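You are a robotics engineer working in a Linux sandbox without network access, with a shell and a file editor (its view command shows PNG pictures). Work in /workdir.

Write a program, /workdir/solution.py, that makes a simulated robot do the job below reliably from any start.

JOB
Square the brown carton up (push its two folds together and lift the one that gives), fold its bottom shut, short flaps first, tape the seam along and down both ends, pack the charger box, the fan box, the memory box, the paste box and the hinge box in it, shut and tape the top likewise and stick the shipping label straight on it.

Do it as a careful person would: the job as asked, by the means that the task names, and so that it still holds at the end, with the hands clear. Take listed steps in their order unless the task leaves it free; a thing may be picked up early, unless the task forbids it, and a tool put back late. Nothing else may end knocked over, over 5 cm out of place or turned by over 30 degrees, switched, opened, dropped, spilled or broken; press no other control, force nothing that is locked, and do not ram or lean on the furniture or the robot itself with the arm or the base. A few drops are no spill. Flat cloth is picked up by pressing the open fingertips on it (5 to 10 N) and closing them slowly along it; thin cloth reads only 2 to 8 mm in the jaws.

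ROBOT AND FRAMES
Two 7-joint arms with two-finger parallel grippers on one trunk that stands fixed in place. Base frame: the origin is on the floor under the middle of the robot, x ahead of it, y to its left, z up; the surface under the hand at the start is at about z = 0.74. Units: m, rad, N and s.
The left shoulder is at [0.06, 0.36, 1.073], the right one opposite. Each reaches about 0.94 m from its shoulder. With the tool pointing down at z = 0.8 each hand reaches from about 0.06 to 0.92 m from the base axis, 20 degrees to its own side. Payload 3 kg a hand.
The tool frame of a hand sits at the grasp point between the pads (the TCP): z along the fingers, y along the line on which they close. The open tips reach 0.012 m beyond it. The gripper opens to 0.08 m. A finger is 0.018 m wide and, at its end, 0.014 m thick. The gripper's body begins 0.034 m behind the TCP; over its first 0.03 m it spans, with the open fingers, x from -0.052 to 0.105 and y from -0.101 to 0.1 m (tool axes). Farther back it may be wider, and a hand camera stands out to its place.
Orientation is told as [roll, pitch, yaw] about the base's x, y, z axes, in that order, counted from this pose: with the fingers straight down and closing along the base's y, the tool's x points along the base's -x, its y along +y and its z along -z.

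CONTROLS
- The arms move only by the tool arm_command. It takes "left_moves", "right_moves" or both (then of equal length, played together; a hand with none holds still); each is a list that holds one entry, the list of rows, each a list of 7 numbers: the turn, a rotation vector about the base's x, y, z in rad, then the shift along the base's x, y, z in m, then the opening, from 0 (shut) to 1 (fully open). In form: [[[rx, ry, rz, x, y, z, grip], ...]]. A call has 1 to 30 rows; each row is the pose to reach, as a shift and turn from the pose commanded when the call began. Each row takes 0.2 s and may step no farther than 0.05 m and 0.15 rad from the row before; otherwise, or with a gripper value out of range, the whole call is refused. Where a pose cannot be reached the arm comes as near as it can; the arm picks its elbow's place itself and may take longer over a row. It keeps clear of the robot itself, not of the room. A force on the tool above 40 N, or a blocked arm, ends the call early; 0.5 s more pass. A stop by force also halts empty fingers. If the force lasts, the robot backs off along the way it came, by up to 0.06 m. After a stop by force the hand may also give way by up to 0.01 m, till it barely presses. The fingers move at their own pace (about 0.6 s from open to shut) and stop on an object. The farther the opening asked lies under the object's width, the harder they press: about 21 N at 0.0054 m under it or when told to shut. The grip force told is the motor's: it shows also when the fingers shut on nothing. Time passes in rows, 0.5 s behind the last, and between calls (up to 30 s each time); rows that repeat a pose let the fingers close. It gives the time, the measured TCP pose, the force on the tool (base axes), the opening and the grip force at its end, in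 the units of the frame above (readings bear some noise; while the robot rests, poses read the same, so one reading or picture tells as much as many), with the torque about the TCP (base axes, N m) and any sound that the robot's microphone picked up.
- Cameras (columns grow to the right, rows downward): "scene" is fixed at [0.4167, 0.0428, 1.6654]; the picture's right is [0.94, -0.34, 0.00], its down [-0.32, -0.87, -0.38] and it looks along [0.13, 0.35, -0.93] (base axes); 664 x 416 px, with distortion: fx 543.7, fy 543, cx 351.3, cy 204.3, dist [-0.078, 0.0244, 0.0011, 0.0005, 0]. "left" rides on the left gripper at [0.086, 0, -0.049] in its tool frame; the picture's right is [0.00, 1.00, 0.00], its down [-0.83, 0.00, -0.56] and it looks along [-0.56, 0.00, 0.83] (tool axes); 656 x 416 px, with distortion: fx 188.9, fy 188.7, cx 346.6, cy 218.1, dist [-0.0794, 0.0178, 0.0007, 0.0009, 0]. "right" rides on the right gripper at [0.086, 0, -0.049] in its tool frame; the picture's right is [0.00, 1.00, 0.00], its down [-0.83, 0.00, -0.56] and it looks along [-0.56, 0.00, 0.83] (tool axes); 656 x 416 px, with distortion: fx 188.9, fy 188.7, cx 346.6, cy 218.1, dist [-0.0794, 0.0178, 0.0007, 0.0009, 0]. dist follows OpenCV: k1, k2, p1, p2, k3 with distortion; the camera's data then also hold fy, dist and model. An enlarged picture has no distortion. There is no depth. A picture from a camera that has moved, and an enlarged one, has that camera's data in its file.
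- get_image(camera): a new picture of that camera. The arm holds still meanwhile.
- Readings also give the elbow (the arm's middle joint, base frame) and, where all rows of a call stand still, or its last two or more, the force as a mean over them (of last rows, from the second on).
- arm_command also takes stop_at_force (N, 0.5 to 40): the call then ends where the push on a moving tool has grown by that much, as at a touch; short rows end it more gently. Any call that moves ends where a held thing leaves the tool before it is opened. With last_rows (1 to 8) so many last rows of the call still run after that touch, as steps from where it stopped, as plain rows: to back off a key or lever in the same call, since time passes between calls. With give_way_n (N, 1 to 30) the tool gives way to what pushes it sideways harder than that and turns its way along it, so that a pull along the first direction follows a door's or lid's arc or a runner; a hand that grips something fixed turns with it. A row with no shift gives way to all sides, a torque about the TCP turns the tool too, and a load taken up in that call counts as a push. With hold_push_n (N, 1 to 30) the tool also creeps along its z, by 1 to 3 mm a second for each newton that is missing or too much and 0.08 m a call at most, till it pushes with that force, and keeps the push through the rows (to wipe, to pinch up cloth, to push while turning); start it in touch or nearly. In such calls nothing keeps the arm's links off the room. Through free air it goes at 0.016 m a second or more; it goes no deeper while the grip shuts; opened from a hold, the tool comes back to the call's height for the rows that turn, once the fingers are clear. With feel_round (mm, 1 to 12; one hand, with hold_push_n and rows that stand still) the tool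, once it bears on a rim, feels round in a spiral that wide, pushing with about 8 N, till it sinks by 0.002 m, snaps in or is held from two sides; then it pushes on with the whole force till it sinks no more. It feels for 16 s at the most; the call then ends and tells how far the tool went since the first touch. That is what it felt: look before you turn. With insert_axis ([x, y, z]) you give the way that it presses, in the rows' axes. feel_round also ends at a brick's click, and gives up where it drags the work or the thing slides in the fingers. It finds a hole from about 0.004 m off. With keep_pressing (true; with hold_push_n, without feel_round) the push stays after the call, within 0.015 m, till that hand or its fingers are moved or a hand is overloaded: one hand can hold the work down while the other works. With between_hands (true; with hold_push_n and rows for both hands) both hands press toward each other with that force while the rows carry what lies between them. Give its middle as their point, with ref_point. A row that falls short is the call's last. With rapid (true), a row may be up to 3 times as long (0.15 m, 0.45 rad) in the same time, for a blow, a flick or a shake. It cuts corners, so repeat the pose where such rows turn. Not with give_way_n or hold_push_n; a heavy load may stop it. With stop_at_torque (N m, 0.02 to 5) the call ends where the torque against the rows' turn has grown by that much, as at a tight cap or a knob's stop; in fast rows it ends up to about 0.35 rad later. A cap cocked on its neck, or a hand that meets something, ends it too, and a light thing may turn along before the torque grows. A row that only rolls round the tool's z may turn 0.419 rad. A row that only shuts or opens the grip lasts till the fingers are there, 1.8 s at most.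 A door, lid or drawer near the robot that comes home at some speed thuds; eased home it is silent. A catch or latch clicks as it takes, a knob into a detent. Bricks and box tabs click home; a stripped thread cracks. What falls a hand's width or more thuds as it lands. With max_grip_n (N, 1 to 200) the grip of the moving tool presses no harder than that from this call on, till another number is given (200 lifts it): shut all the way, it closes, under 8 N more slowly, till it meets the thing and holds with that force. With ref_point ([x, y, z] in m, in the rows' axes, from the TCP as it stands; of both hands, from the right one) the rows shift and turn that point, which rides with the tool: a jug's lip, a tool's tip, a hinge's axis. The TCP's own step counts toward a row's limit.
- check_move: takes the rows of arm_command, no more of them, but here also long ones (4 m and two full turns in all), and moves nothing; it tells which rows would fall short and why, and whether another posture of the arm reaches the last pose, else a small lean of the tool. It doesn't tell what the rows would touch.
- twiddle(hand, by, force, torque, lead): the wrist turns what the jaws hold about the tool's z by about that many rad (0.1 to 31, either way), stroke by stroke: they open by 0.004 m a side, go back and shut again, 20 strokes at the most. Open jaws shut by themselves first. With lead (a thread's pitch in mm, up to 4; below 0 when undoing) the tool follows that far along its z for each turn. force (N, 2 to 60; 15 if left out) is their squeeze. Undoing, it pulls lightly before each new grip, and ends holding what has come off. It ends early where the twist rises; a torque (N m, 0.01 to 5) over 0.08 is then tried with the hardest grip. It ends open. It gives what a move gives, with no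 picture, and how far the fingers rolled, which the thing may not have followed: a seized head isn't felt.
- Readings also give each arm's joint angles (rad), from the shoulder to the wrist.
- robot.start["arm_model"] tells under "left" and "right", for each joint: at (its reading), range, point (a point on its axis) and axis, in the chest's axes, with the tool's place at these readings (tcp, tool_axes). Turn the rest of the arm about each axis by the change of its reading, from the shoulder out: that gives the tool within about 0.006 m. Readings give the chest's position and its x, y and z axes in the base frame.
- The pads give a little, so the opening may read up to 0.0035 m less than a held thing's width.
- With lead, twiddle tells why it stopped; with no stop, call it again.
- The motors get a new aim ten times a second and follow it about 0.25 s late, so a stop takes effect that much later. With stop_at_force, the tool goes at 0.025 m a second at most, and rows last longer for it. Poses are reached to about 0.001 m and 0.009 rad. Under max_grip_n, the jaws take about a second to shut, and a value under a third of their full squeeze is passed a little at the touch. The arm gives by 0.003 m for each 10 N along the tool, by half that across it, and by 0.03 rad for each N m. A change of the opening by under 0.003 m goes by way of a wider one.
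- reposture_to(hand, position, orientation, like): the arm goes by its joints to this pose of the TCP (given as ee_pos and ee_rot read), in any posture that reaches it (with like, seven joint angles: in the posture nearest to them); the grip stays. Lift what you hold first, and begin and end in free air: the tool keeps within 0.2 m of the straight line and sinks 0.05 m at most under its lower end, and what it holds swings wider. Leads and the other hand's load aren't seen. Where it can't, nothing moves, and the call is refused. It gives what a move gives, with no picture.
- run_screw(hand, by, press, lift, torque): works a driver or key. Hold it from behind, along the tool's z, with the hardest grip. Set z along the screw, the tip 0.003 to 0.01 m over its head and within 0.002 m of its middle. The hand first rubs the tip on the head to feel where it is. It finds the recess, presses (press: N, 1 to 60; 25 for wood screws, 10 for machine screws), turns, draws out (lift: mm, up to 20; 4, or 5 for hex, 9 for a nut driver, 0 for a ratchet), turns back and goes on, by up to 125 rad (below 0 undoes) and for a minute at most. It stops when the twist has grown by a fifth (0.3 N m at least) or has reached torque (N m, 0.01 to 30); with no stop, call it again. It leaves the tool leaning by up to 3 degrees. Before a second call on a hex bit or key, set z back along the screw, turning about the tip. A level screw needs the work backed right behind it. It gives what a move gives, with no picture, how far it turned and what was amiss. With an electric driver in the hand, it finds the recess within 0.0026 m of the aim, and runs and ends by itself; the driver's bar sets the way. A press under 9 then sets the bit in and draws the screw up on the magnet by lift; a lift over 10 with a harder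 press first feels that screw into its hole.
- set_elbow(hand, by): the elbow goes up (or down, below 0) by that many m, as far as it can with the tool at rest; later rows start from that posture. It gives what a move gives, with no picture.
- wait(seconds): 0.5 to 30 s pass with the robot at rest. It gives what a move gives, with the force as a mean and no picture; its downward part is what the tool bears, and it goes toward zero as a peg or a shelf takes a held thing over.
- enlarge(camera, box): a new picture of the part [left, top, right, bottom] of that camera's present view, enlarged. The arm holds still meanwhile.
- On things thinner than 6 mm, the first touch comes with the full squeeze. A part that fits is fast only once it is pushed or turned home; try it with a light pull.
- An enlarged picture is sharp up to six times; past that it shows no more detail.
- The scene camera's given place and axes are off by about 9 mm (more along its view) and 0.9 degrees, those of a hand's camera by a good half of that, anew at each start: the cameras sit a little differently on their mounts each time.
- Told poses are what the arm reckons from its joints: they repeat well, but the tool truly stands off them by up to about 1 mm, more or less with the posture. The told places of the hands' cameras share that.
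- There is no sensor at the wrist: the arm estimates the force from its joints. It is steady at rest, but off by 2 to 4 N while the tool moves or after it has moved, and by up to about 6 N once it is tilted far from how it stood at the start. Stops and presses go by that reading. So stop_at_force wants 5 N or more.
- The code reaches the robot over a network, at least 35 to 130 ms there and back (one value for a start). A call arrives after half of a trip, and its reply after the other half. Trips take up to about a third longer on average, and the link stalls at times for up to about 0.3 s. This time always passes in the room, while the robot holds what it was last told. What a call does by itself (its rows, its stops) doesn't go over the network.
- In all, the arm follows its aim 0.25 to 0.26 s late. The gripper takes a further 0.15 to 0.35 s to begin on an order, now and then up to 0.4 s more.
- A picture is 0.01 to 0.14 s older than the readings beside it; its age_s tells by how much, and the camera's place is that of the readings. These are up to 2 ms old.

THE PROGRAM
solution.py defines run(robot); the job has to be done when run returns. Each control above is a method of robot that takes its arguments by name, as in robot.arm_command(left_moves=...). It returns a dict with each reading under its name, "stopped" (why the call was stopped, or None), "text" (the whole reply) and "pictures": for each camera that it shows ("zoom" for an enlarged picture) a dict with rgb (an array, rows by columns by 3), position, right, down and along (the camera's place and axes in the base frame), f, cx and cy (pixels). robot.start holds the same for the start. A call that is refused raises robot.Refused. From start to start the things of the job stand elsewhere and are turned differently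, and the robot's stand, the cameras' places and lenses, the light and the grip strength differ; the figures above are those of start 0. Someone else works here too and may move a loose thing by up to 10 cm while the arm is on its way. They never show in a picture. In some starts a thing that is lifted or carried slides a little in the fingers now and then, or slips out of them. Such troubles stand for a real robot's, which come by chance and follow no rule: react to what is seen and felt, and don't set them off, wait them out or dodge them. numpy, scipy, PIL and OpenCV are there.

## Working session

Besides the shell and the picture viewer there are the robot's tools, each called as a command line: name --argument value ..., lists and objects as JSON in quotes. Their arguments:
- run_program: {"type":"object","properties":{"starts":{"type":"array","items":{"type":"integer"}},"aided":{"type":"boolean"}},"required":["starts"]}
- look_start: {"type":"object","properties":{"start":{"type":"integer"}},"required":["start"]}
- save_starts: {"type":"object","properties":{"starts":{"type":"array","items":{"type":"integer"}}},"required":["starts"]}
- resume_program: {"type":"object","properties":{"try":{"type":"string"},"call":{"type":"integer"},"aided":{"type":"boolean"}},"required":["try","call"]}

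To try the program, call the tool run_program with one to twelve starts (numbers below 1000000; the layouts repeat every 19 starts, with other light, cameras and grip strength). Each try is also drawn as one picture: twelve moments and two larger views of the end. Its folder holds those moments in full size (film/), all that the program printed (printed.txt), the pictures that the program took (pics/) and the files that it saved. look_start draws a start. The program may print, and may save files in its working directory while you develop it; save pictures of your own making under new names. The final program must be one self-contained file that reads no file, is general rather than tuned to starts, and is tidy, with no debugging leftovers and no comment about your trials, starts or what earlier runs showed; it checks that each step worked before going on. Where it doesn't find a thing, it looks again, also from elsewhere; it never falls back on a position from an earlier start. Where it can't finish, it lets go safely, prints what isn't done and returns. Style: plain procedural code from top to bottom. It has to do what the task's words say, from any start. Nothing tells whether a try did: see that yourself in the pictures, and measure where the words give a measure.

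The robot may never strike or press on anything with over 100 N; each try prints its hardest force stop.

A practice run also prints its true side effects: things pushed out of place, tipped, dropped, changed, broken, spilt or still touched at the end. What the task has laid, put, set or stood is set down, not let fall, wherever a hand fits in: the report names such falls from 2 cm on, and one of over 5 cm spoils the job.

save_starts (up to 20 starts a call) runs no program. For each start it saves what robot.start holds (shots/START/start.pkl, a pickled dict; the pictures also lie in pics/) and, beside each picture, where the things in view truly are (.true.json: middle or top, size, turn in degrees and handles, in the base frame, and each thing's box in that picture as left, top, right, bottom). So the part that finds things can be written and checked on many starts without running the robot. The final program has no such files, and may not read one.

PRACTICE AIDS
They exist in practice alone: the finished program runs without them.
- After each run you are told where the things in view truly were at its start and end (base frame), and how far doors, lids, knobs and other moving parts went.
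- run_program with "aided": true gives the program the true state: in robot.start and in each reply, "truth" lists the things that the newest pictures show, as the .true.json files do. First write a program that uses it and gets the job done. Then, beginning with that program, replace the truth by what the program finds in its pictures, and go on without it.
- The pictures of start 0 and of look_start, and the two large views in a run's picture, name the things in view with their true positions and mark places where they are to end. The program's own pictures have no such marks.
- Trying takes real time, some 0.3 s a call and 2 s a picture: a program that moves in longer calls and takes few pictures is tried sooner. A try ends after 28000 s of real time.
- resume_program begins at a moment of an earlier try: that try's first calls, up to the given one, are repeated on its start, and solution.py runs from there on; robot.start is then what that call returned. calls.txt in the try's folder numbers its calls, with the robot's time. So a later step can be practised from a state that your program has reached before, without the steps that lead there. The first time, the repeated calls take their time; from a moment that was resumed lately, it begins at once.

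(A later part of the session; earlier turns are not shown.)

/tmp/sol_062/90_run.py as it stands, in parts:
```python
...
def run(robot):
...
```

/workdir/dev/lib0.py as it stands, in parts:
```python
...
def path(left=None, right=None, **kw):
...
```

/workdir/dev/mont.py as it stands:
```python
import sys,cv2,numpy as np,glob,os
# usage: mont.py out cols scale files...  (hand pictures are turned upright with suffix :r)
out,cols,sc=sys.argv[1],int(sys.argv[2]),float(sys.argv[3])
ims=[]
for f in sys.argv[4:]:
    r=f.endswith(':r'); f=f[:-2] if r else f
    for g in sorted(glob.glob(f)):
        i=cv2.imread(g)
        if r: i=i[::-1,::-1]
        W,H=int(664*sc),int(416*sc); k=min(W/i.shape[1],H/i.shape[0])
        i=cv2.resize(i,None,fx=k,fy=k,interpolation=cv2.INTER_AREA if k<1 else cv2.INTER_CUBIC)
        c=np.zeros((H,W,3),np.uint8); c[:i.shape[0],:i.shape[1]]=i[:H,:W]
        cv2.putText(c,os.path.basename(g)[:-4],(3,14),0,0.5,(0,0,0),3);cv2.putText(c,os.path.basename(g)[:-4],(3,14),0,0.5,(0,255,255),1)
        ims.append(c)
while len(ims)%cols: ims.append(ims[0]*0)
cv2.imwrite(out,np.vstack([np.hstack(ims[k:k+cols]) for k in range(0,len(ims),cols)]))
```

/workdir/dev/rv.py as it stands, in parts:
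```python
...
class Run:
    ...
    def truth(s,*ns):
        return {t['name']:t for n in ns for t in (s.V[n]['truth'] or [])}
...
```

```bash
cd /workdir; for s in 81 61 58; do echo == $s; grep -v "fit \|mv prepare\|rp prepare.*look" runs/062_start$s/log.txt | grep -B7 -A1 "passed its limit.*measured one$\|STOPPED.*passed its limit" | sed 's/prepare:[0-9]*<//' | cut -c1-170 | head -9; done; for s in 69 52 53; do echo == $s; grep -v "fit \|mv prepare\|rp prepare\|let_go" runs/062_start$s/log.txt | grep -B5 -A3 "TROUBLE.*\(jaws\|meet\)" | grep -v "locate True top\|roomiest" | cut -c1-140; done
```

```text
== 81
    locate True memory (0.5506,0.2333,95.8) ERR(-0,-1) 0.8  (cpu 0.1)
    roomiest plan_pick:6 20.0  0
    free_place [np.float64(2.5268166442179534), '(0.6026,0.2033,95.8)'] (cpu 8.3)
    roomiest drag_free:8 0.7 left 1005
#235 t593 rp park:1<drag_free:13 r q(0.1,-0.6,0.0,2.4,0.0,1.4,-1.5) dq0.01
#237 t596 rp drag_free:14<pack:11 l q(0.1,0.1,0.0,2.1,0.2,1.1,-2.4) dq0.01
#239 t600 mv drag_free:15 |l e(-0,0,-0) F(2,1,-0) o0.0
#241 t604 mv drag_free:17 |l e(-54,-2,-220) F(1,2,3) o14.0 STOPPED stopped in row 17 (left hand): the force on the tool passed its limit at 40 N (the readings are from af
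TROUBLE follow<follow<drag_free stopped in row 17 (left hand): the force on the tool passed its limit at 40 N (the readings are from after the stop); the commanded pose i
== 61
    locate True charger (0.7199,0.4270,62.7) ERR(1,-0) -0.3  (cpu 0.1)
    roomiest plan_pick:6 4.2 left 54
    free_place [np.float64(1.3536584370074216), '(0.7719,0.3970,62.7)'] (cpu 5.9)
    roomiest drag_free:8 1.4 left 1485
#230 t555 rp park:1<drag_free:13 r q(0.1,-0.6,0.0,2.4,0.0,1.4,-1.5) dq0.01
#232 t558 rp drag_free:14<pack:11 l q(0.0,0.6,-0.1,1.3,-0.1,1.4,-0.7) dq0.03
#234 t562 mv drag_free:15 |l e(-0,0,0) F(-1,0,3) o0.0
#236 t566 mv drag_free:17 |l e(-57,39,-219) F(1,2,2) o5.9 STOPPED stopped in row 16 (left hand): the force on the tool passed its limit at 40 N (the readings are from aft
TROUBLE follow<follow<drag_free stopped in row 16 (left hand): the force on the tool passed its limit at 40 N (the readings are from after the stop); the commanded pose i
== 58
    shows top 0.24 (cpu 0.0)
    END 11 bbf=90 btf=90 bw=90 ftf=90 ltf=90 lw=90 rtf=90 rw=90
JOB 12 stick_label () at call 356
    locate True top (0.4920,0.1208,10.9,-0.3,79.4,79.7,73.6,74.0) ERR(2,1) -0.1 (old) btf=90 bw=90 ftf=90 ltf=90 lw=90 rtf=90 rw=90 (cpu 0.6)
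    locate True label (0.5229,0.4404,0.1) ERR(-0,0) 0.1  (cpu 0.2)
    plan_label ['left', 40, 30, 1] (cpu 1.7)
#365 t827 rp park:1<take_label:9 r q(0.1,-0.6,0.0,2.4,0.0,1.4,-1.5) dq0.01
#367 t830 rp take_label:10<stick_label:4 l q(-0.1,-0.4,-0.0,2.7,-1.0,1.0,0.3) dq1.21 STOPPED stopped (left hand): the force on the tool passed its limit at 49 N (the read
TROUBLE require<travel<prepare<take_label stopped (left hand): the force on the tool passed its limit at 49 N (the readings are from after the stop); the commanded pose i
== 69
#201 t494 mv pick:8 |l e(-0,-1,0) F(-0,-0,0) o47.9
#203 t496 mv pick:10 |l e(-0,-0,-0) F(-0,-0,1) o47.9
#204 t497 mv pick:11 |l e(-0,0,-0) F(0,1,0) o47.9
#205 t498 mv pick:17 |l e(-0,-0,0) F(-0,1,0) o0.0
TROUBLE require<pick the jaws do not close on the paste box
    locate True paste (0.7079,0.3140,35.6) ERR(-2,1) 1.6  (cpu 0.1)
== 52
    locate True memory (0.6976,0.1849,90.8) ERR(-0,-0) -0.2  (cpu 0.1)
#182 t448 mv pick:8 |l e(0,-0,0) F(-2,0,1) o64.0
#184 t449 mv pick:10 |l e(0,0,-0) F(-1,-0,2) o64.0
#185 t450 mv pick:11 |l e(1,1,11) F(-1,0,1) o64.0 STOPPED stopped in row 4 (left hand): the force on the tool changed by as much as was aske
TROUBLE require<pick the fingers meet something at the memory box
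    locate True memory (0.7691,0.1860,98.2) ERR(1,0) -0.8  (cpu 0.1)
== 53
#250 t561 mv pick:8 |l e(-0,-0,0) F(-1,0,-0) o76.7
#252 t562 mv pick:10 |l e(1,0,2) F(-0,-0,0) o76.7
#253 t564 mv pick:11 |l e(0,-0,1) F(0,1,-0) o76.7
#254 t565 mv pick:17 |l e(0,-0,1) F(0,1,-0) o0.0
TROUBLE require<pick the jaws do not close on the fan box
    locate True fan (0.7545,0.1869,46.9) ERR(0,1) -0.1  (cpu 0.1)
```

```bash
cd /workdir; grep -H "mv drag_free:1[67]" runs/0{55,56,59,62}_*/log.txt | cut -c6-120; for s in 81 61; do grep -v "fit \|prepare" runs/062_start$s/log.txt | grep -A12 "STOPPED.*passed its limit" | grep "locate\|let_go:2" | cut -c1-140; done; ls runs/062_start81/pics | awk -F_ '$1>=320 && $1<=345' | grep png | tr '\n' ' '; python3 - <<'EOF'
import sys; sys.path.insert(0,'/workdir/dev')
from rv import *
fs=[]
for s,ns in ((81,(240,242,243)),(61,(235,237,238)),(58,(368,369,370))):
    R=Run('062_start%d'%s); fs+=[R.V[n]['file'] for n in ns]
    for n in ns:
        for k in ('memory box',) if s==81 else ('charger box',) if s==61 else (): print(s,n,R.truth(n).get(k))
import subprocess; subprocess.run(['python3','dev/mont.py','/tmp/m.png','3','0.8']+fs)
EOF
```

```text
059_start46/log.txt:#199 t503 mv drag_free:17 |l e(-1,0,0) F(0,-0,-0) o0.0
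059_start49/log.txt:#175 t468 mv drag_free:17 |l e(-0,0,-1) F(-0,1,-2) o0.0
059_start50/log.txt:#177 t488 mv drag_free:17 |l e(-0,1,-1) F(0,0,0) o0.0
059_start59/log.txt:#224 t552 mv drag_free:17 |l e(-0,0,-0) F(1,-1,1) o0.0
059_start63/log.txt:#175 t472 mv drag_free:17 |l e(-0,0,0) F(0,-0,-0) o0.0
062_start52/log.txt:#205 t490 mv drag_free:17 |l e(-0,1,0) F(-1,0,1) o0.0
062_start55/log.txt:#273 t642 mv drag_free:17 |r e(0,-0,0) F(1,1,0) o0.0
062_start55/log.txt:#274 t644 mv drag_free:17 |r e(-0,-1,1) F(0,-1,1) o0.0
062_start61/log.txt:#178 t454 mv drag_free:17 |l e(0,-0,-0) F(-0,2,0) o0.0
062_start61/log.txt:#236 t566 mv drag_free:17 |l e(-57,39,-219) F(1,2,2) o5.9 STOPPED stopped in row 16 (left hand)
062_start64/log.txt:#202 t520 mv drag_free:17 |l e(-0,-0,-0) F(0,-0,-1) o0.0
062_start81/log.txt:#241 t604 mv drag_free:17 |l e(-54,-2,-220) F(1,2,3) o14.0 STOPPED stopped in row 17 (left hand
062_start81/log.txt:#261 t645 mv drag_free:17 |l e(-0,-0,-0) F(0,0,-2) o0.0
062_start81/log.txt:#297 t713 mv drag_free:17 |l e(-1,-0,0) F(2,2,-0) o0.0
#245 t606 wait let_go:2 |l e(0,-0,0) F(1,0,2) o0.0 |r e(0,-0,0) F(-1,0,-0) o79.9
    locate True top (0.3645,0.1689,89.5,-0.3,-48.2,-48.0,-43.0,-42.5) ERR(-0,1) 0.5 btf=-42 bw=91 ftf=-42 ltf=-48 lw=89 rtf=-48 rw=89 (cpu 0
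    locate True memory (0.5679,0.2231,95.4) ERR(-0,0) 0.4  (cpu 0.1)
#240 t568 wait let_go:2 |l e(0,0,0) F(-0,2,2) o0.0 |r e(-0,0,-0) F(1,-0,-1) o79.9
    locate True top (0.4961,0.1245,89.2,-1.3,-46.7,-48.6,-41.9,-42.3) ERR(1,4) 0.2 btf=-43 ftf=-42 ltf=-48 lw=88 rtf=-48 rw=88 (cpu 0.5)
    locate True charger (0.7342,0.4197,62.0) ERR(1,-0) -0.0  (cpu 0.2)
326_left.png 327_right.png 334_left.png 339_left.png 340_right.png 81 240 {'name': 'memory box', 'centre': [0.551, 0.234, 0.749], 'size': [0.08, 0.042, 0.018], 'yaw': -85.0, 'tilt': 0, 'foot_top_z': [0.74, 0.758]}
81 242 {'name': 'memory box', 'centre': [0.568, 0.224, 0.749], 'size': [0.08, 0.042, 0.018], 'yaw': -85.0, 'tilt': 0, 'foot_top_z': [0.74, 0.758]}
81 243 {'name': 'memory box', 'centre': [0.568, 0.224, 0.749], 'size': [0.08, 0.042, 0.018], 'yaw': -85.0, 'tilt': 0, 'foot_top_z': [0.74, 0.758]}
61 235 {'name': 'charger box', 'centre': [0.719, 0.427, 0.755], 'size': [0.09, 0.048, 0.03], 'yaw': -117.0, 'tilt': 0, 'foot_top_z': [0.74, 0.77]}
61 237 {'name': 'charger box', 'centre': [0.733, 0.42, 0.755], 'size': [0.09, 0.048, 0.03], 'yaw': -118.0, 'tilt': 0, 'foot_top_z': [0.74, 0.77]}
61 238 {'name': 'charger box', 'centre': [0.733, 0.42, 0.755], 'size': [0.09, 0.048, 0.03], 'yaw': -118.0, 'tilt': 0, 'foot_top_z': [0.74, 0.77]}
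```

View /tmp/m.png

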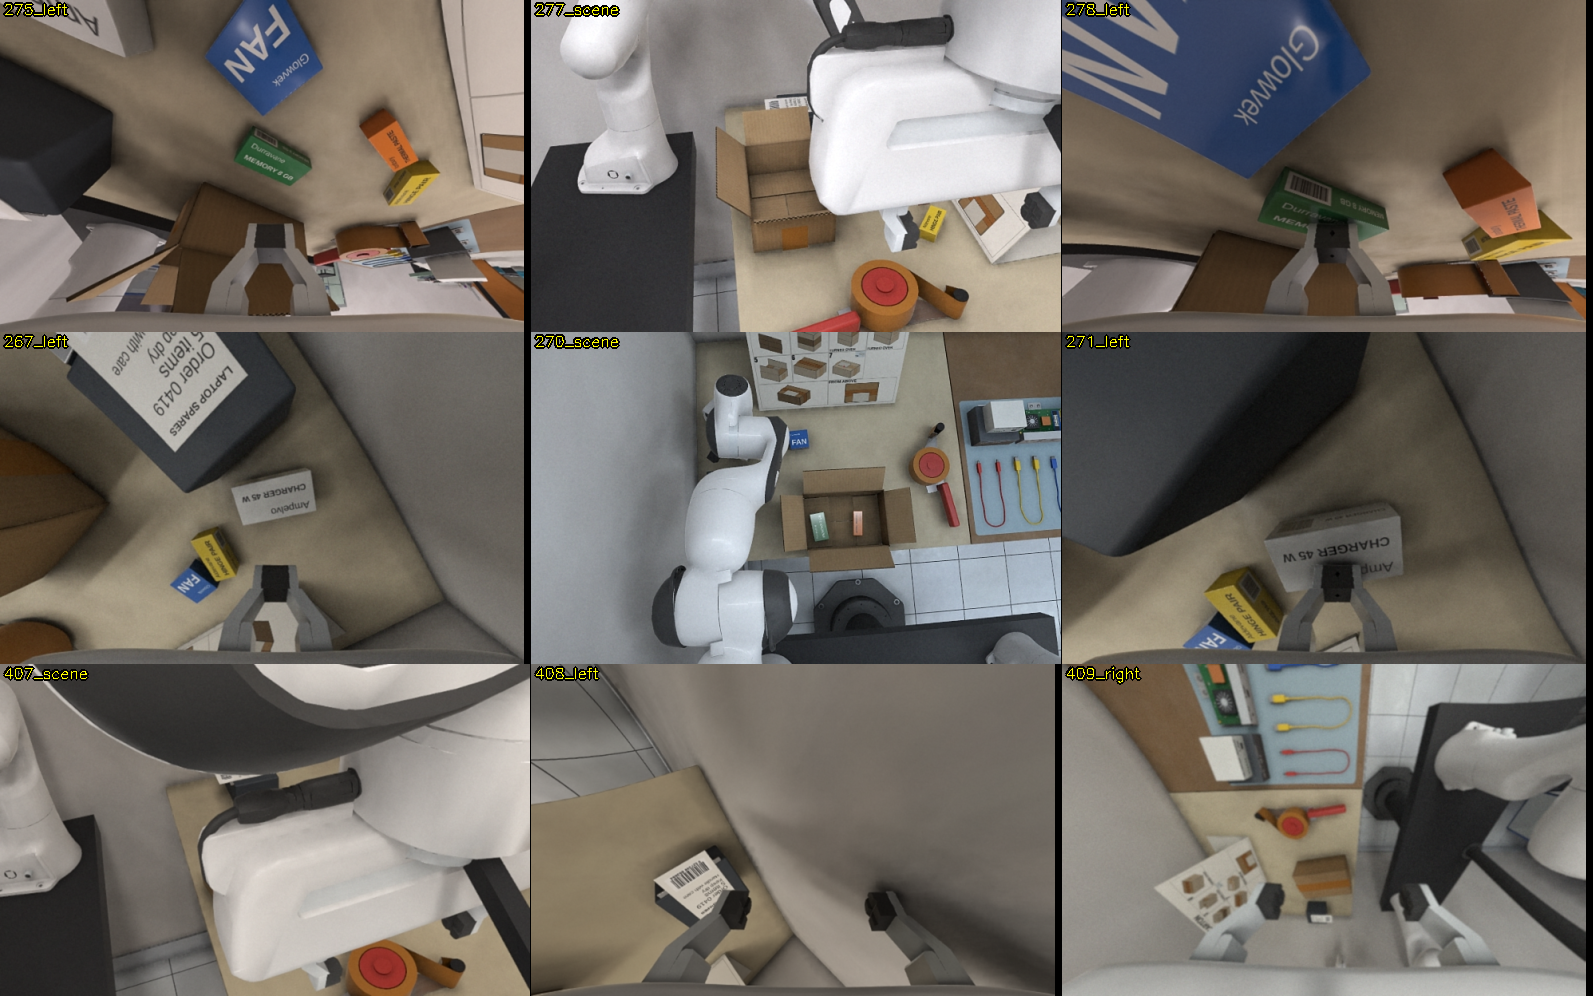

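```bash
cd /workdir; wc -l dev/sol/*.py; cat dev/sol/10_base.py dev/sol/20_arm.py
```

```text
  188 dev/sol/10_base.py
   85 dev/sol/20_arm.py
  284 dev/sol/30_motion.py
  212 dev/sol/40_vision.py
   88 dev/sol/45_find.py
  322 dev/sol/50_carton.py
  235 dev/sol/55_tape.py
  163 dev/sol/60_pack.py
   93 dev/sol/70_label.py
   49 dev/sol/90_run.py
 1719 total
"""Sets up a flat carton, tapes its bottom, packs five boxes, tapes its top and labels it.

Lengths are in metres and angles in degrees, joint angles excepted. A pose of a hand is
(position, axes, opening). A place of a thing is (x, y, yaw, ...) on the table.
"""
import itertools

import cv2
import numpy as np
from scipy.optimize import least_squares
from scipy.spatial.transform import Rotation

X, Y, Z = np.eye(3)
SIDE = {"left": 1, "right": -1}
OTHER = {"left": "right", "right": "left"}
DOWN = np.diag([-1.0, 1.0, -1.0])       # tool axes with the fingers down, closing along y
TABLE = 0.74
TABLE_SIZE = (0.7, 0.8)
TIP = 0.0122                            # from the TCP to the fingertips
ROWS = 30                               # in one call
TRIES = 3
ROOMY, CRAMPED = 3, 20                  # costs of a hand's way to a thing: the most that is good, and that is possible

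# The carton: its inside, its hinges from the middle, their heights with each end up, and the flaps' length.
INNER = (0.22, 0.15)
HALF = {"short": 0.112, "long": 0.0768}
HINGE = {"bottom": {"short": 0.1635, "long": 0.167}, "top": {"short": 0.088, "long": 0.0927}}
FLAP = 0.076
CARD = 0.0035
FLAT = (0.243, 0.372)
FOLD_GRIP = -0.026                      # where the folds are held, from their middle
CLASP_HEIGHT = 0.109                    # where the walls are held to turn the carton over
FLAPS = {"short": slice(4, 6), "long": slice(6, 8)}     # in the carton's place, and among its parts
SPREAD = {"short": -90, "long": -82}    # how far the top flaps are bent outward; half of it stays
AJAR = 53                               # where long flaps rest after they were held shut
LABEL = (0.114, 0.076)
LABEL_GRIP = 0.021                      # from where the label bends to the fingertips that hold it
LABEL_SPOT = np.array([0, 0.036, 0.0947])
LEAFLET = (0.42, 0.3)
FEEDER = (0.108, 0.12, 0.075)
BOXES = {"memory": (0.08, 0.042, 0.018), "paste": (0.07, 0.026, 0.024), "charger": (0.09, 0.048, 0.03),
         "fan": (0.055, 0.055, 0.022), "hinge": (0.075, 0.034, 0.024)}
# The tape gun lying on its side, from its middle, with x toward its nose.
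GUN_ROLLER = np.array([0.1415, -0.0505, 0.0])
GUN_WIDTH = 0.058
GUN_HANDLE = 0.022
GUN_ON_EDGE = ((90, -7, 0.017), (-90, -20, 0.021))      # its roll, pitch and rise on each edge
ROLLER = 0.0115
DABS = (0.043, 0.017)                   # how far down the end walls the tape is pressed on
DAB_LEAN = {1: 90, -1: 18}              # the handle's slope at the far and the near wall

ROBOT = {}      # the robot's link and its newest readings
ARMS = {}       # per hand: the model of the arm
AIM = {}        # per hand: the pose last commanded
CAMERAS = {}    # per hand: the colour of the table and the error of the mount
PLACES = {}     # per thing: where it was last seen
LIFTED = {}     # per thing that was lifted and not set down again: where it lay
TAPED = set()   # the stretches of tape that were heard to run


class Trouble(Exception):
    """A step that did not work."""


def require(condition, trouble):
    if not condition:
        raise Trouble(trouble)


# ---------------------------------------------------------------- geometry

def vec(*values):
    return np.array(values, float)


def sin(angle):
    return np.sin(np.radians(angle))


def cos(angle):
    return np.cos(np.radians(angle))


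def turn(axis, angle):
    return cv2.Rodrigues(axis * np.radians(angle))[0]


def wrap(angle, period=360):
    return (angle + period / 2) % period - period / 2


def axes(along, camera_side):
    """Tool axes with the fingers along one direction and the camera toward another."""
    y = np.cross(along, camera_side)
    y = y / np.linalg.norm(y)
    return np.column_stack([np.cross(y, along), y, along])


def at(place, points):
    """Points given in the frame of a place on the table, in the base frame."""
    return np.asarray(points, float) @ turn(Z, place[2]).T + (place[0], place[1], TABLE)


def moved(place, shift):
    """The place shifted along its own axes."""
    return vec(*at(place, shift)[:2], *place[2:])


def distance(first, second):
    return np.hypot(first[0] - second[0], first[1] - second[1])


def spot(ahead, left, yaw=0):
    """A place, told from the middle of the table's near edge."""
    return PLACES["table"] + (ahead - TABLE_SIZE[0] / 2, left, yaw)


def block(middle, size, tilt=0):
    """The corners of a block, tilted about y; corners 4, 2 and 1 adjoin corner 0 along x, y and z."""
    corners = np.array(list(itertools.product((-0.5, 0.5), repeat=3))) * size
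    return corners @ turn(Y, tilt).T + middle


def clearance(points, radii, blocks):
    """The least gap between a set of balls (last axis but one) and the blocks."""
    least = np.full(points.shape[:-2], 1.0)
    for corners in blocks:
        edges = corners[[4, 2, 1]] - corners[0]
        size = np.linalg.norm(edges, axis=1)
        beyond = np.abs((points - corners.mean(0)) @ (edges.T / size)) - size / 2
        gaps = np.linalg.norm(np.maximum(beyond, 0), axis=-1) + np.minimum(beyond.max(-1), 0) - radii
        least = np.minimum(least, gaps.min(-1))
    return least


# ---------------------------------------------------------------- the things' shapes, as convex parts

def carton_parts(end, skew, *flaps):
    """Walls and upper flaps of the carton with that end up; a flap's angle is 0 upright and 90 shut."""
    parts = []
    for (kind, azimuth), angle in zip((("short", 0), ("short", 180), ("long", 90), ("long", 270)), flaps):
        width = INNER[kind == "short"]
        hinge = vec(HALF[kind], 0, HINGE[end][kind])
        wall = block(hinge * (1, 1, 0.5), (0.001, width, hinge[2]))
        flap = block(hinge + FLAP / 2 * vec(-sin(angle), 0, cos(angle)), (0.001, width - 0.006, FLAP - 0.002), -angle)
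        parts += [part @ turn(Z, azimuth).T for part in (wall, flap)]
    return [part + np.outer(part[:, 1], X) * sin(skew) for part in parts[::2] + parts[1::2]]


def gun_frame(roll, pitch, rise):
    """The gun's middle and axes in the frame of its place; it rises where it lies on other things."""
    return (GUN_WIDTH / 2 + rise) * Z, turn(Y, pitch) @ turn(X, roll)


def gun_parts(roll, pitch, rise):
    """The gun's tape and handle, and blocks round the rest; rolled over, its plate hides part of the handle."""
    angles, length = np.arange(0, 360, 20), 0.128 if cos(roll) > 0 else 0.106
    tape = np.vstack([np.c_[0.038 + 0.054 * cos(angles), 0.01 + 0.054 * sin(angles), 0 * angles + z]
                      for z in (-0.025, 0.025)])
    handle = block((length / 2 - 0.151, -0.017, 0), (length, GUN_HANDLE, 0.03))
    nose = block((0.12, -0.04, 0), (0.07, 0.05, GUN_WIDTH))
    reel = [block(0, (0.108, 0.045, GUN_WIDTH)) @ turn(Z, angle) + (0.038, 0.01, 0) for angle in (0, 45, 90, 135)]
    middle, lying = gun_frame(roll, pitch, rise)
    return [middle + part @ lying.T for part in (tape, handle, nose, *reel)]


def leaflet_part(height):
    """The leaflet from its foot up to a height along its leaning sheet."""
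    return block(height / 2 * vec(sin(25), 0, cos(25)), (0.002, LEAFLET[0], height), 25)


def shape(name, place):
    """The convex parts that make the outline of a thing at a place."""
    if name in HINGE:
        parts = carton_parts(name, *place[3:])
    elif name in BOXES:
        parts = [block((0, 0, place[5] / 2), place[3:])]
    elif name == "gun":
        parts = gun_parts(*place[3:])[:2]
    elif name == "flat":
        parts = [block((0, 0, 0.005), (*FLAT, 0.008))]
    elif name == "label":
        parts = [block((0, 0, place[3]), (*LABEL, 0.0004))]
    elif name == "feeder":
        parts = [block((0.031, 0, FEEDER[2] / 2), FEEDER)]
    else:
        parts = [leaflet_part(0.05)]
    return [at(place, part) for part in parts]


# ---------------------------------------------------------------- the arms' model

def model_arm(hand, start):
    """Joint axes of an arm, and balls that cover its links: (link, middle, radius)."""
    arm = {key: np.array(value, float) for key, value in start["arm_model"][hand].items()}
    arm["range"][3, 0] = 0.62   # the arm is at full stretch well before the elbow's stop
    point, tcp = arm["point"] + start["chest position"], arm["tcp"] + start["chest position"]
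    axis = arm["axis"] / np.linalg.norm(arm["axis"], axis=1, keepdims=True)
    nearest = []
    for i in range(6):
        along = np.linalg.lstsq(np.c_[axis[i], -axis[i + 1]], point[i + 1] - point[i], rcond=None)[0]
        nearest.append((point[i] + along[0] * axis[i], point[i + 1] + along[1] * axis[i + 1]))
    shoulder, (elbow, forearm), wrist, flange = nearest[0][0], nearest[3], nearest[4][0], nearest[5][1]
    neck = wrist + 0.52 * (forearm - wrist)
    inward = -SIDE[hand] * axis[5]
    x, y, z = arm["tool_axes"]
    rods = [(0, shoulder - 0.3 * Z, shoulder, 0.08, 4), (3, shoulder, elbow, 0.06, 4),
            (3, elbow - 0.055 * axis[3], elbow + 0.055 * axis[3], 0.058, 3), (4, forearm, neck, 0.056, 4),
            (5, neck + 0.06 * inward, wrist + 0.09 * inward, 0.033, 5), (5, wrist, wrist + 0.08 * inward, 0.055, 3),
            (6, wrist, flange, 0.046, 3), (6, flange - 0.04 * z, flange + 0.075 * z, 0.045, 4),
            (7, tcp - 0.06 * z - 0.078 * y, tcp - 0.06 * z + 0.078 * y, 0.026, 9),
            (7, tcp - 0.085 * z - 0.075 * y, tcp - 0.085 * z + 0.075 * y, 0.028, 7),
            (7, tcp - 0.058 * z + 0.09 * x - 0.009 * y, tcp - 0.058 * z + 0.09 * x + 0.009 * y, 0.021, 2),
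            (7, tcp - 0.079 * z + 0.065 * x, tcp - 0.1 * z + 0.04 * x, 0.021, 2),
            (7, tcp - 0.046 * z - 0.04 * x, tcp - 0.066 * z - 0.04 * x, 0.016, 2)]
    balls = [(link, a + k * (b - a), radius) for link, a, b, radius, n in rods for k in np.linspace(0, 1, n)]
    arm["link"], arm["middle"], arm["radius"] = (np.array(column) for column in zip(*balls))
    ARMS[hand] = dict(arm, point=point, axis=axis, tcp=tcp, shoulder=shoulder)


def link_frames(hand, joints):
    """Turn and shift of each link, for many sets of joint angles at once."""
    arm = ARMS[hand]
    turns, shifts = [np.tile(np.eye(3), (len(joints), 1, 1))], [np.zeros((len(joints), 3))]
    for axis, point, angle in zip(arm["axis"], arm["point"], (joints - arm["at"]).T[:, :, None, None]):
        cross = np.cross(np.eye(3), axis)
        turns.append(turns[-1] @ (np.eye(3) + np.sin(angle) * cross + (1 - np.cos(angle)) * (cross @ cross)))
        shifts.append(shifts[-1] + (turns[-2] - turns[-1]) @ point)
    return np.stack(turns, 1), np.stack(shifts, 1)


def arm_balls(hand, joints):
    arm = ARMS[hand]
    turns, shifts = link_frames(hand, joints)
    return np.einsum("nbij,bj->nbi", turns[:, arm["link"]], arm["middle"]) + shifts[:, arm["link"]]


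def tool_poses(hand, joints):
    turns, shifts = link_frames(hand, joints)
    return turns[:, 7] @ ARMS[hand]["tcp"] + shifts[:, 7], turns[:, 7] @ ARMS[hand]["tool_axes"].T


def finger_balls(openings):
    """For each opening, balls that cover the fingers, in the tool's frame; and their radii."""
    balls = np.array([(x, side * out, z, radius) for side in (1, -1) for x in (-0.003, 0.003)
                      for out, z, radius in ((0.007, 0.005, 0.008), (0.009, -0.008, 0.01), (0.015, -0.025, 0.012))])
    return balls[:, :3] + np.multiply.outer(openings, 0.04 * Y * np.sign(balls[:, :3])), balls[:, 3]


def solve_joints(hand, joints, position, tool, rounds):
    """Moves each set of joint angles toward its pose by the least change; also tells how far off it ends."""
    arm = ARMS[hand]
    for done in range(rounds + 1):
        turns, shifts = link_frames(hand, joints)
        tcp = turns[:, 7] @ arm["tcp"] + shifts[:, 7]
        twist = Rotation.from_matrix(tool @ arm["tool_axes"] @ turns[:, 7].transpose(0, 2, 1)).as_rotvec()
        error = np.hstack([position - tcp, 0.3 * twist])
        if done == rounds:
            return joints, np.linalg.norm(error, axis=1)
        axis = np.einsum("nkij,kj->nki", turns[:, :7], arm["axis"])
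        point = np.einsum("nkij,kj->nki", turns[:, :7], arm["point"]) + shifts[:, :7]
        effect = np.concatenate([np.cross(axis, tcp[:, None] - point), 0.3 * axis], axis=2)
        step = (effect @ np.linalg.solve(effect.transpose(0, 2, 1) @ effect + 1e-4 * np.eye(6), error[..., None]))[..., 0]
        step /= np.maximum(1, np.abs(step).max(1, keepdims=True) / 0.3)
        joints = np.clip(joints + step, *arm["range"].T)


def joints_now(hand):
    return np.array([ROBOT[hand + "_joint angles"]], float)


def pose_now(hand):
    return vec(*ROBOT[hand + "_ee_pos"]), Rotation.from_euler("xyz", ROBOT[hand + "_ee_rot"]).as_matrix() @ DOWN
```

```bash
cd /workdir; cat dev/sol/30_motion.py
```

```text
# ---------------------------------------------------------------- moving

def call(control, **arguments):
    reply = getattr(ROBOT["link"], control)(**arguments)
    ROBOT.update(reply, sounds=ROBOT["sounds"] + str(reply.get("heard", "")))
    return reply


def heard(sound):
    """How often a sound was heard since this was last asked."""
    count, ROBOT["sounds"] = ROBOT["sounds"].count(sound), ""
    return count


def holds(hand, width):
    return AIM[hand][2] == 0 and abs(ROBOT[hand + "_opening"] - width) < 0.005


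def both(pose_of, *arguments, speed=0.2, **named):
    """A step for both hands; pose_of takes the side first, 1 for the left hand."""
    return {"speed": speed, **{hand: pose_of(side, *arguments, **named) for hand, side in SIDE.items()}}


def shifted(pose, shift, opening=None):
    return pose[0] + shift, pose[1], pose[2] if opening is None else opening


def placed(place, *steps):
    """Steps given in the frame of a place, in the base frame."""
    return [{**step, **{hand: (at(place, step[hand][0]), turn(Z, place[2]) @ step[hand][1], step[hand][2])
                        for hand in SIDE if hand in step}} for step in steps]


def fingertip(point, normal, tool, opening, finger=0):
    """The pose in which one fingertip (1 or -1 along the tool's y) or both (0) rest on a point of a face."""
    corners = np.array([(x, side * (0.04 * opening + y), TIP) for side in ((finger,) if finger else (1, -1))
                        for x in (-0.009, 0.009) for y in (0, 0.014)]) @ tool.T
    middle = corners.mean(0)
    return point - middle - normal * ((corners - middle) @ normal).min(), tool, opening


def push(hand, direction):
    """The force with which a hand pushes in a direction."""
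    return -np.dot(ROBOT[hand + "_force"], direction)


def rows_of(steps, start):
    """Per hand, the poses along straight lines through the steps, a row apart."""
    last = dict(start)
    rows = {hand: [] for hand in SIDE if any(hand in step for step in steps)}
    for step in steps:
        goal = {hand: step.get(hand, last[hand]) for hand in rows}
        ways = {hand: (goal[hand][0] - last[hand][0],
                       Rotation.from_matrix(goal[hand][1] @ last[hand][1].T).as_rotvec(degrees=True)) for hand in rows}
        count = int(max(max(np.linalg.norm(shift) / (0.2 * step.get("speed", 0.2)), np.linalg.norm(twist) / 8.3)
                        for shift, twist in ways.values()) - 1e-6) + 1
        for hand, (shift, twist) in ways.items():
            rows[hand] += [(last[hand][0] + k * shift, turn(twist, k) @ last[hand][1], goal[hand][2])
                           for k in np.arange(1, count + 1) / count]
        last.update(goal)
    return rows


def follow(*steps, **options):
    """Moves through the steps; with stop_at_force, tells whether it touched."""
    rows = rows_of(steps, AIM)
    for first in range(0, max(map(len, rows.values())), ROWS):
        part = {hand: poses[first:first + ROWS] for hand, poses in rows.items()}
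        moves = {hand + "_moves": [[np.r_[Rotation.from_matrix(tool @ AIM[hand][1].T).as_rotvec(),
                                          position - AIM[hand][0], opening].tolist()
                                    for position, tool, opening in poses]] for hand, poses in part.items()}
        reply = call("arm_command", **moves, **options)
        hitch = reply["stopped"] or " ".join(f"{key} {reply[key]}" for key in reply if "out of reach" in key)
        for hand, poses in part.items():
            AIM[hand] = (*pose_now(hand), poses[-1][2]) if hitch else poses[-1]
        if hitch and not (options and reply["stopped"]):
            raise Trouble(hitch)
        if hitch:
            return True
    return False


def set_grip(opening, *hands):
    follow(*[{hand: shifted(AIM[hand], 0, opening) for hand in hands}] * 2)


def obstacles(*but):
    """Blocks for the table, the wall on its left, the apparatus on its right and the things on it."""
    table = PLACES["table"]
    blocks = [at(table, block((0, -0.4, -0.05), (TABLE_SIZE[0], 2, 0.1))),
              at(table, block((0, TABLE_SIZE[1] / 2 + 0.495, 0), (4, 1, 4))),
              at(table, block((0.15, -TABLE_SIZE[1] / 2 - 0.34, 0), (0.4, 0.6, 0.26)))] * ("table" not in but)
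    for name, place in PLACES.items():
        if name in (*but, "table", "packing"):
            continue
        if name == "leaflet":
            blocks.append(at(place, leaflet_part(LEAFLET[1])))
        elif name == "gun":
            blocks += [at(place, part) for part in gun_parts(*place[3:])[1:]]
        else:
            blocks += shape(name, place)
    return blocks


def hand_room(poses, blocks):
    """For each pose of a hand, the least gap to the blocks of its body, and that of its fingers."""
    arm = ARMS["left"]
    own = arm["link"] == 7
    positions, tools, openings = (np.array(column) for column in zip(*poses))
    body, (fingers, radii) = (arm["middle"][own] - arm["tcp"]) @ arm["tool_axes"].T, finger_balls(openings)
    return (clearance(positions[:, None] + body @ tools.transpose(0, 2, 1), arm["radius"][own], blocks),
            clearance(positions[:, None] + fingers @ tools.transpose(0, 2, 1), radii, blocks))


def room_around(place, size):
    """The gap between the carton, covering that size at a place, and the other things."""
    shares = np.linspace(-0.5, 0.5, 15)
    points = at(place, [(x * size[0], y * size[1], 0.014) for x in shares for y in shares])
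    return clearance(points, 0, obstacles("table", "flat", *HINGE))


def lack(value, wanted):
    """A cost that is 0 from the wanted value up, 1 at nothing and grows fast below that."""
    return np.maximum(1 - value / wanted, 0) ** 2


def ball_gap(first, first_radii, second, second_radii):
    squares = np.sum(first ** 2, -1)[..., None] + np.sum(second ** 2, -1)[..., None, :] - 2 * first @ second.swapaxes(-1, -2)
    return (np.sqrt(np.maximum(squares, 0)) - first_radii[:, None] - second_radii).min((-2, -1))


def postures(hand, paths, blocks):
    """Tries each path (equally many poses) from many postures of the arm.

    Gives the costs (path, posture) and the joint angles (path, posture, pose).
    """
    arm, now = ARMS[hand], joints_now(hand)
    seeds = np.array([(swing, 0.2 + 0.6 * abs(swing), -swing, 2.2, roll, 0.8, 0)
                      for swing in (0, -0.5, 0.5, -1.2, 1.2) for roll in (0, -1.7, 1.7)] + [now[0]])
    positions = np.repeat([[pose[0] for pose in path] for path in paths], len(seeds), axis=0)
    tools = np.repeat([[pose[1] for pose in path] for path in paths], len(seeds), axis=0)
    joints = np.tile(seeds, (len(paths), 1))
    wrists = positions[:, 0] - 0.2 * tools[:, 0, :, 2] - arm["shoulder"]
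    joints[:, 0] -= SIDE[hand] * np.arctan2(wrists[:, 1], wrists[:, 0])
    joints[len(seeds) - 1::len(seeds)] = now
    rest = arm["tool_axes"] @ link_frames(hand, joints)[0][:, 7].transpose(0, 2, 1) @ tools[:, 0]
    roll = np.arctan2(rest[:, 1, 0] - rest[:, 0, 1], rest[:, 0, 0] + rest[:, 1, 1])
    middle = arm["range"][6].mean()
    joints[:, 6] = middle + wrap(joints[:, 6] + roll * (arm["axis"][6] @ arm["tool_axes"][2]) - middle, 2 * np.pi)

    track, worst = [], 0
    outer, own = arm["link"] >= 5, (arm["link"] > 0) & (arm["link"] < 7)
    columns = [np.concatenate([each[key][each["link"] == 0] for each in ARMS.values()]) for key in ("middle", "radius")]
    for i in range(positions.shape[1]):
        joints, miss = solve_joints(hand, joints, positions[:, i], tools[:, i], 5 if i else 25)
        balls = arm_balls(hand, joints)
        margin = np.minimum(joints - arm["range"][:, 0], arm["range"][:, 1] - joints).min(1)
        cost = (4000 * np.maximum(miss - 0.001, 0) + 5 * lack(margin, 0.2) + 3 * (1.4 - balls[:, 9, 2])
                + 8 * lack(clearance(balls[:, own], arm["radius"][own], blocks), 0.025)
                + 8 * lack(ball_gap(balls[:, outer], arm["radius"][outer], *columns), 0.06))
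        worst = np.maximum(worst, cost)
        track.append(joints)
    costs = worst + 0.1 * np.linalg.norm(track[0] - now, axis=1) + np.mean(np.square(track), axis=0)[:, 2]
    return costs.reshape(len(paths), -1), np.stack(track, 1).reshape(len(paths), len(seeds), -1, 7)


def swerve(positions):
    """How far ways of the tool (last axis but one) sink under their lower end, and stray from the straight line."""
    first, last = positions[..., :1, :], positions[..., -1:, :]
    line = first + np.linspace(0, 1, positions.shape[-2])[:, None] * (last - first)
    return (np.minimum(first, last) - positions)[..., 2].max(-1), np.linalg.norm(positions - line, axis=-1).max(-1)


def way_costs(hand, ways):
    """For ways of joint angles, a cost that grows as the arm nears things or the robot, or the tool swerves."""
    arm, other, blocks = ARMS[hand], OTHER[hand], obstacles()
    moving, outer = arm["link"] > 0, arm["link"] >= 5
    balls, positions = arm_balls(hand, ways.reshape(-1, 7)), tool_poses(hand, ways.reshape(-1, 7))[0]
    gaps = [clearance(balls[:, moving], arm["radius"][moving], blocks), clearance(positions[:, None], 0.03, blocks),
            ball_gap(balls[:, outer], arm["radius"][outer], arm["middle"][~moving], arm["radius"][~moving] + 0.01),
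            ball_gap(balls, arm["radius"], arm_balls(other, joints_now(other)), ARMS[other]["radius"])]
    sink, stray = swerve(positions.reshape(len(ways), -1, 3))
    return (lack(np.array(gaps), 0.03).reshape(4, len(ways), -1).sum((0, 2))
            + lack(0.06 - sink, 0.03) + lack(0.22 - stray, 0.07))


def route(hand, goal):
    """Joint angles along a way to the goal, bowed as far as it takes to make it a good one."""
    shares, chance = np.linspace(0, 1, 17)[:, None], np.random.default_rng(0)
    straight, bows = joints_now(hand) + shares * (goal - joints_now(hand)), np.zeros((1, 7))
    for spread in (0.6, 0.4, 0.3, 0.2, 0.1, 0):
        ways = np.clip(straight + 4 * shares * (1 - shares) * bows[:, None], *(ARMS[hand]["range"] + (0.05, -0.05)).T)
        costs = way_costs(hand, ways) + 0.5 * np.linalg.norm(bows, axis=1)
        if costs.min() < 0.5:
            break
        bows = bows[costs.argmin()] + spread * np.vstack([np.zeros(7), chance.normal(size=(60, 7))])
    return ways[costs.argmin()]


def travel(hand, way, pose, insist):
    """Takes an arm along a way of joint angles to a pose; in halves if the way is bent, or refused and insisted on."""
    positions, tools = tool_poses(hand, way)
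    sink, stray = swerve(positions)
    if sink < 0.04 and stray < 0.18 and np.abs(way - np.linspace(way[0], way[-1], len(way))).max() < 0.1:
        try:
            reply = call("reposture_to", hand=hand, position=pose[0].tolist(), like=way[-1].tolist(),
                         orientation=Rotation.from_matrix(pose[1] @ DOWN).as_euler("xyz").tolist())
            AIM[hand] = (*(pose_now(hand) if reply["stopped"] else pose[:2]), AIM[hand][2])
            require(not reply["stopped"], reply["stopped"])
            return True
        except ROBOT["link"].Refused:
            if len(way) == 2 or not insist:
                return False
    half = len(way) // 2
    return travel(hand, way[:half + 1], (positions[half], tools[half]), insist) and travel(hand, way[half:], pose, insist)


def best_pair(options):
    """From each arm's costs and tracks of joint angles, the two tracks that go best together, and their cost."""
    costs, tracks, balls = {}, {}, {}
    for hand, (cost, track) in options.items():
        best = np.argsort(cost)[:6]
        costs[hand], tracks[hand] = cost[best], track[best]
        balls[hand] = arm_balls(hand, track[best].reshape(-1, 7)).reshape(len(best), track.shape[1], -1, 3)
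    gaps = ball_gap(balls["left"][:, None], ARMS["left"]["radius"], balls["right"], ARMS["right"]["radius"])
    total = costs["left"][:, None] + costs["right"] + 6 * lack(gaps - 0.015, 0.05).max(2)
    left, right = np.unravel_index(total.argmin(), total.shape)
    return {"left": tracks["left"][left], "right": tracks["right"][right]}, total.min()


def prepare(*steps, but=()):
    """Brings the hands to the first step, in the postures that suit all the steps best."""
    rows = rows_of([dict(step, speed=0.2) for step in steps], {**AIM, **steps[0]})
    options = {hand: (np.zeros(1), joints_now(hand)[None]) for hand in SIDE}
    for hand, poses in rows.items():
        (cost,), (track,) = postures(hand, [poses[:-1:2] + poses[-1:]], obstacles(*but))
        ways = np.linspace(joints_now(hand), track[:, 0], 9, axis=1)
        options[hand] = cost + np.minimum(way_costs(hand, ways), 1.5), track
    tracks, _ = best_pair(options)

    # The hand that gives room goes first.
    waiting = sorted((hand for hand in rows if np.abs(tracks[hand][0] - joints_now(hand)).max() > 0.15),
                     key=lambda hand: SIDE[hand] * (AIM[hand][0][1] - steps[0][hand][0][1]))
    for insist in (False, True, True):
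        waiting = [hand for hand in waiting if not travel(hand, route(hand, tracks[hand][0]), steps[0][hand], insist)]
    require(not waiting, "an arm finds no way to its next pose")
    follow(dict(steps[0], speed=0.2))


def effort(trials, *but):
    """For each list of steps of both hands, a cost that grows as the arms get cramped or near to things."""
    blocks, options, costs = obstacles(*but), {}, 0
    rows = [rows_of([dict(step, speed=9) for step in steps], steps[0]) for steps in trials]
    count = max(len(row["left"]) for row in rows)
    for hand in SIDE:
        paths = [row[hand] + row[hand][-1:] * (count - len(row[hand])) for row in rows]
        options[hand] = postures(hand, paths, blocks)
        costs = costs + vec(*[8 * lack(hand_room(path, blocks)[0].min(), 0.018) for path in paths])
    return costs + [best_pair({hand: (cost[i], track[i]) for hand, (cost, track) in options.items()})[1]
                    for i in range(len(trials))]


def roomiest(paths, costs, *but):
    """The best of some paths of a hand, once room and reach are added to their costs: its cost, hand and number."""
    blocks, best = obstacles(*but), (CRAMPED, "", 0)
    rooms = np.array([hand_room(path, blocks) for path in paths]).min(2)
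    costs = costs + 16 * lack(rooms, (0.02, 0.008)).sum(1)
    for few in np.array_split(np.argsort(costs), len(paths) // 16 + 1):
        if costs[few[0]] + 1 < best[0]:
            for hand in SIDE:
                reach = postures(hand, [paths[i][:-1:3] + paths[i][-1:] for i in few], blocks)[0].min(1)
                best = min(best, *[(costs[i] + cost / 2, hand, i) for i, cost in zip(few, reach)])
    return best


def look_pose(side, x, y, height=0.34, yaw=0, lean=0):
    """A hand above the table, turned outward by yaw and leaning back by lean."""
    return vec(x, y, TABLE + height), turn(Z, -side * yaw) @ turn(Y, lean) @ DOWN, 1.0


def park(hand):
    prepare({hand: look_pose(1, 0.5, 0.38, 0.68, 90) if hand == "left" else look_pose(-1, 0.42, -0.32, 0.45, 90)})
```

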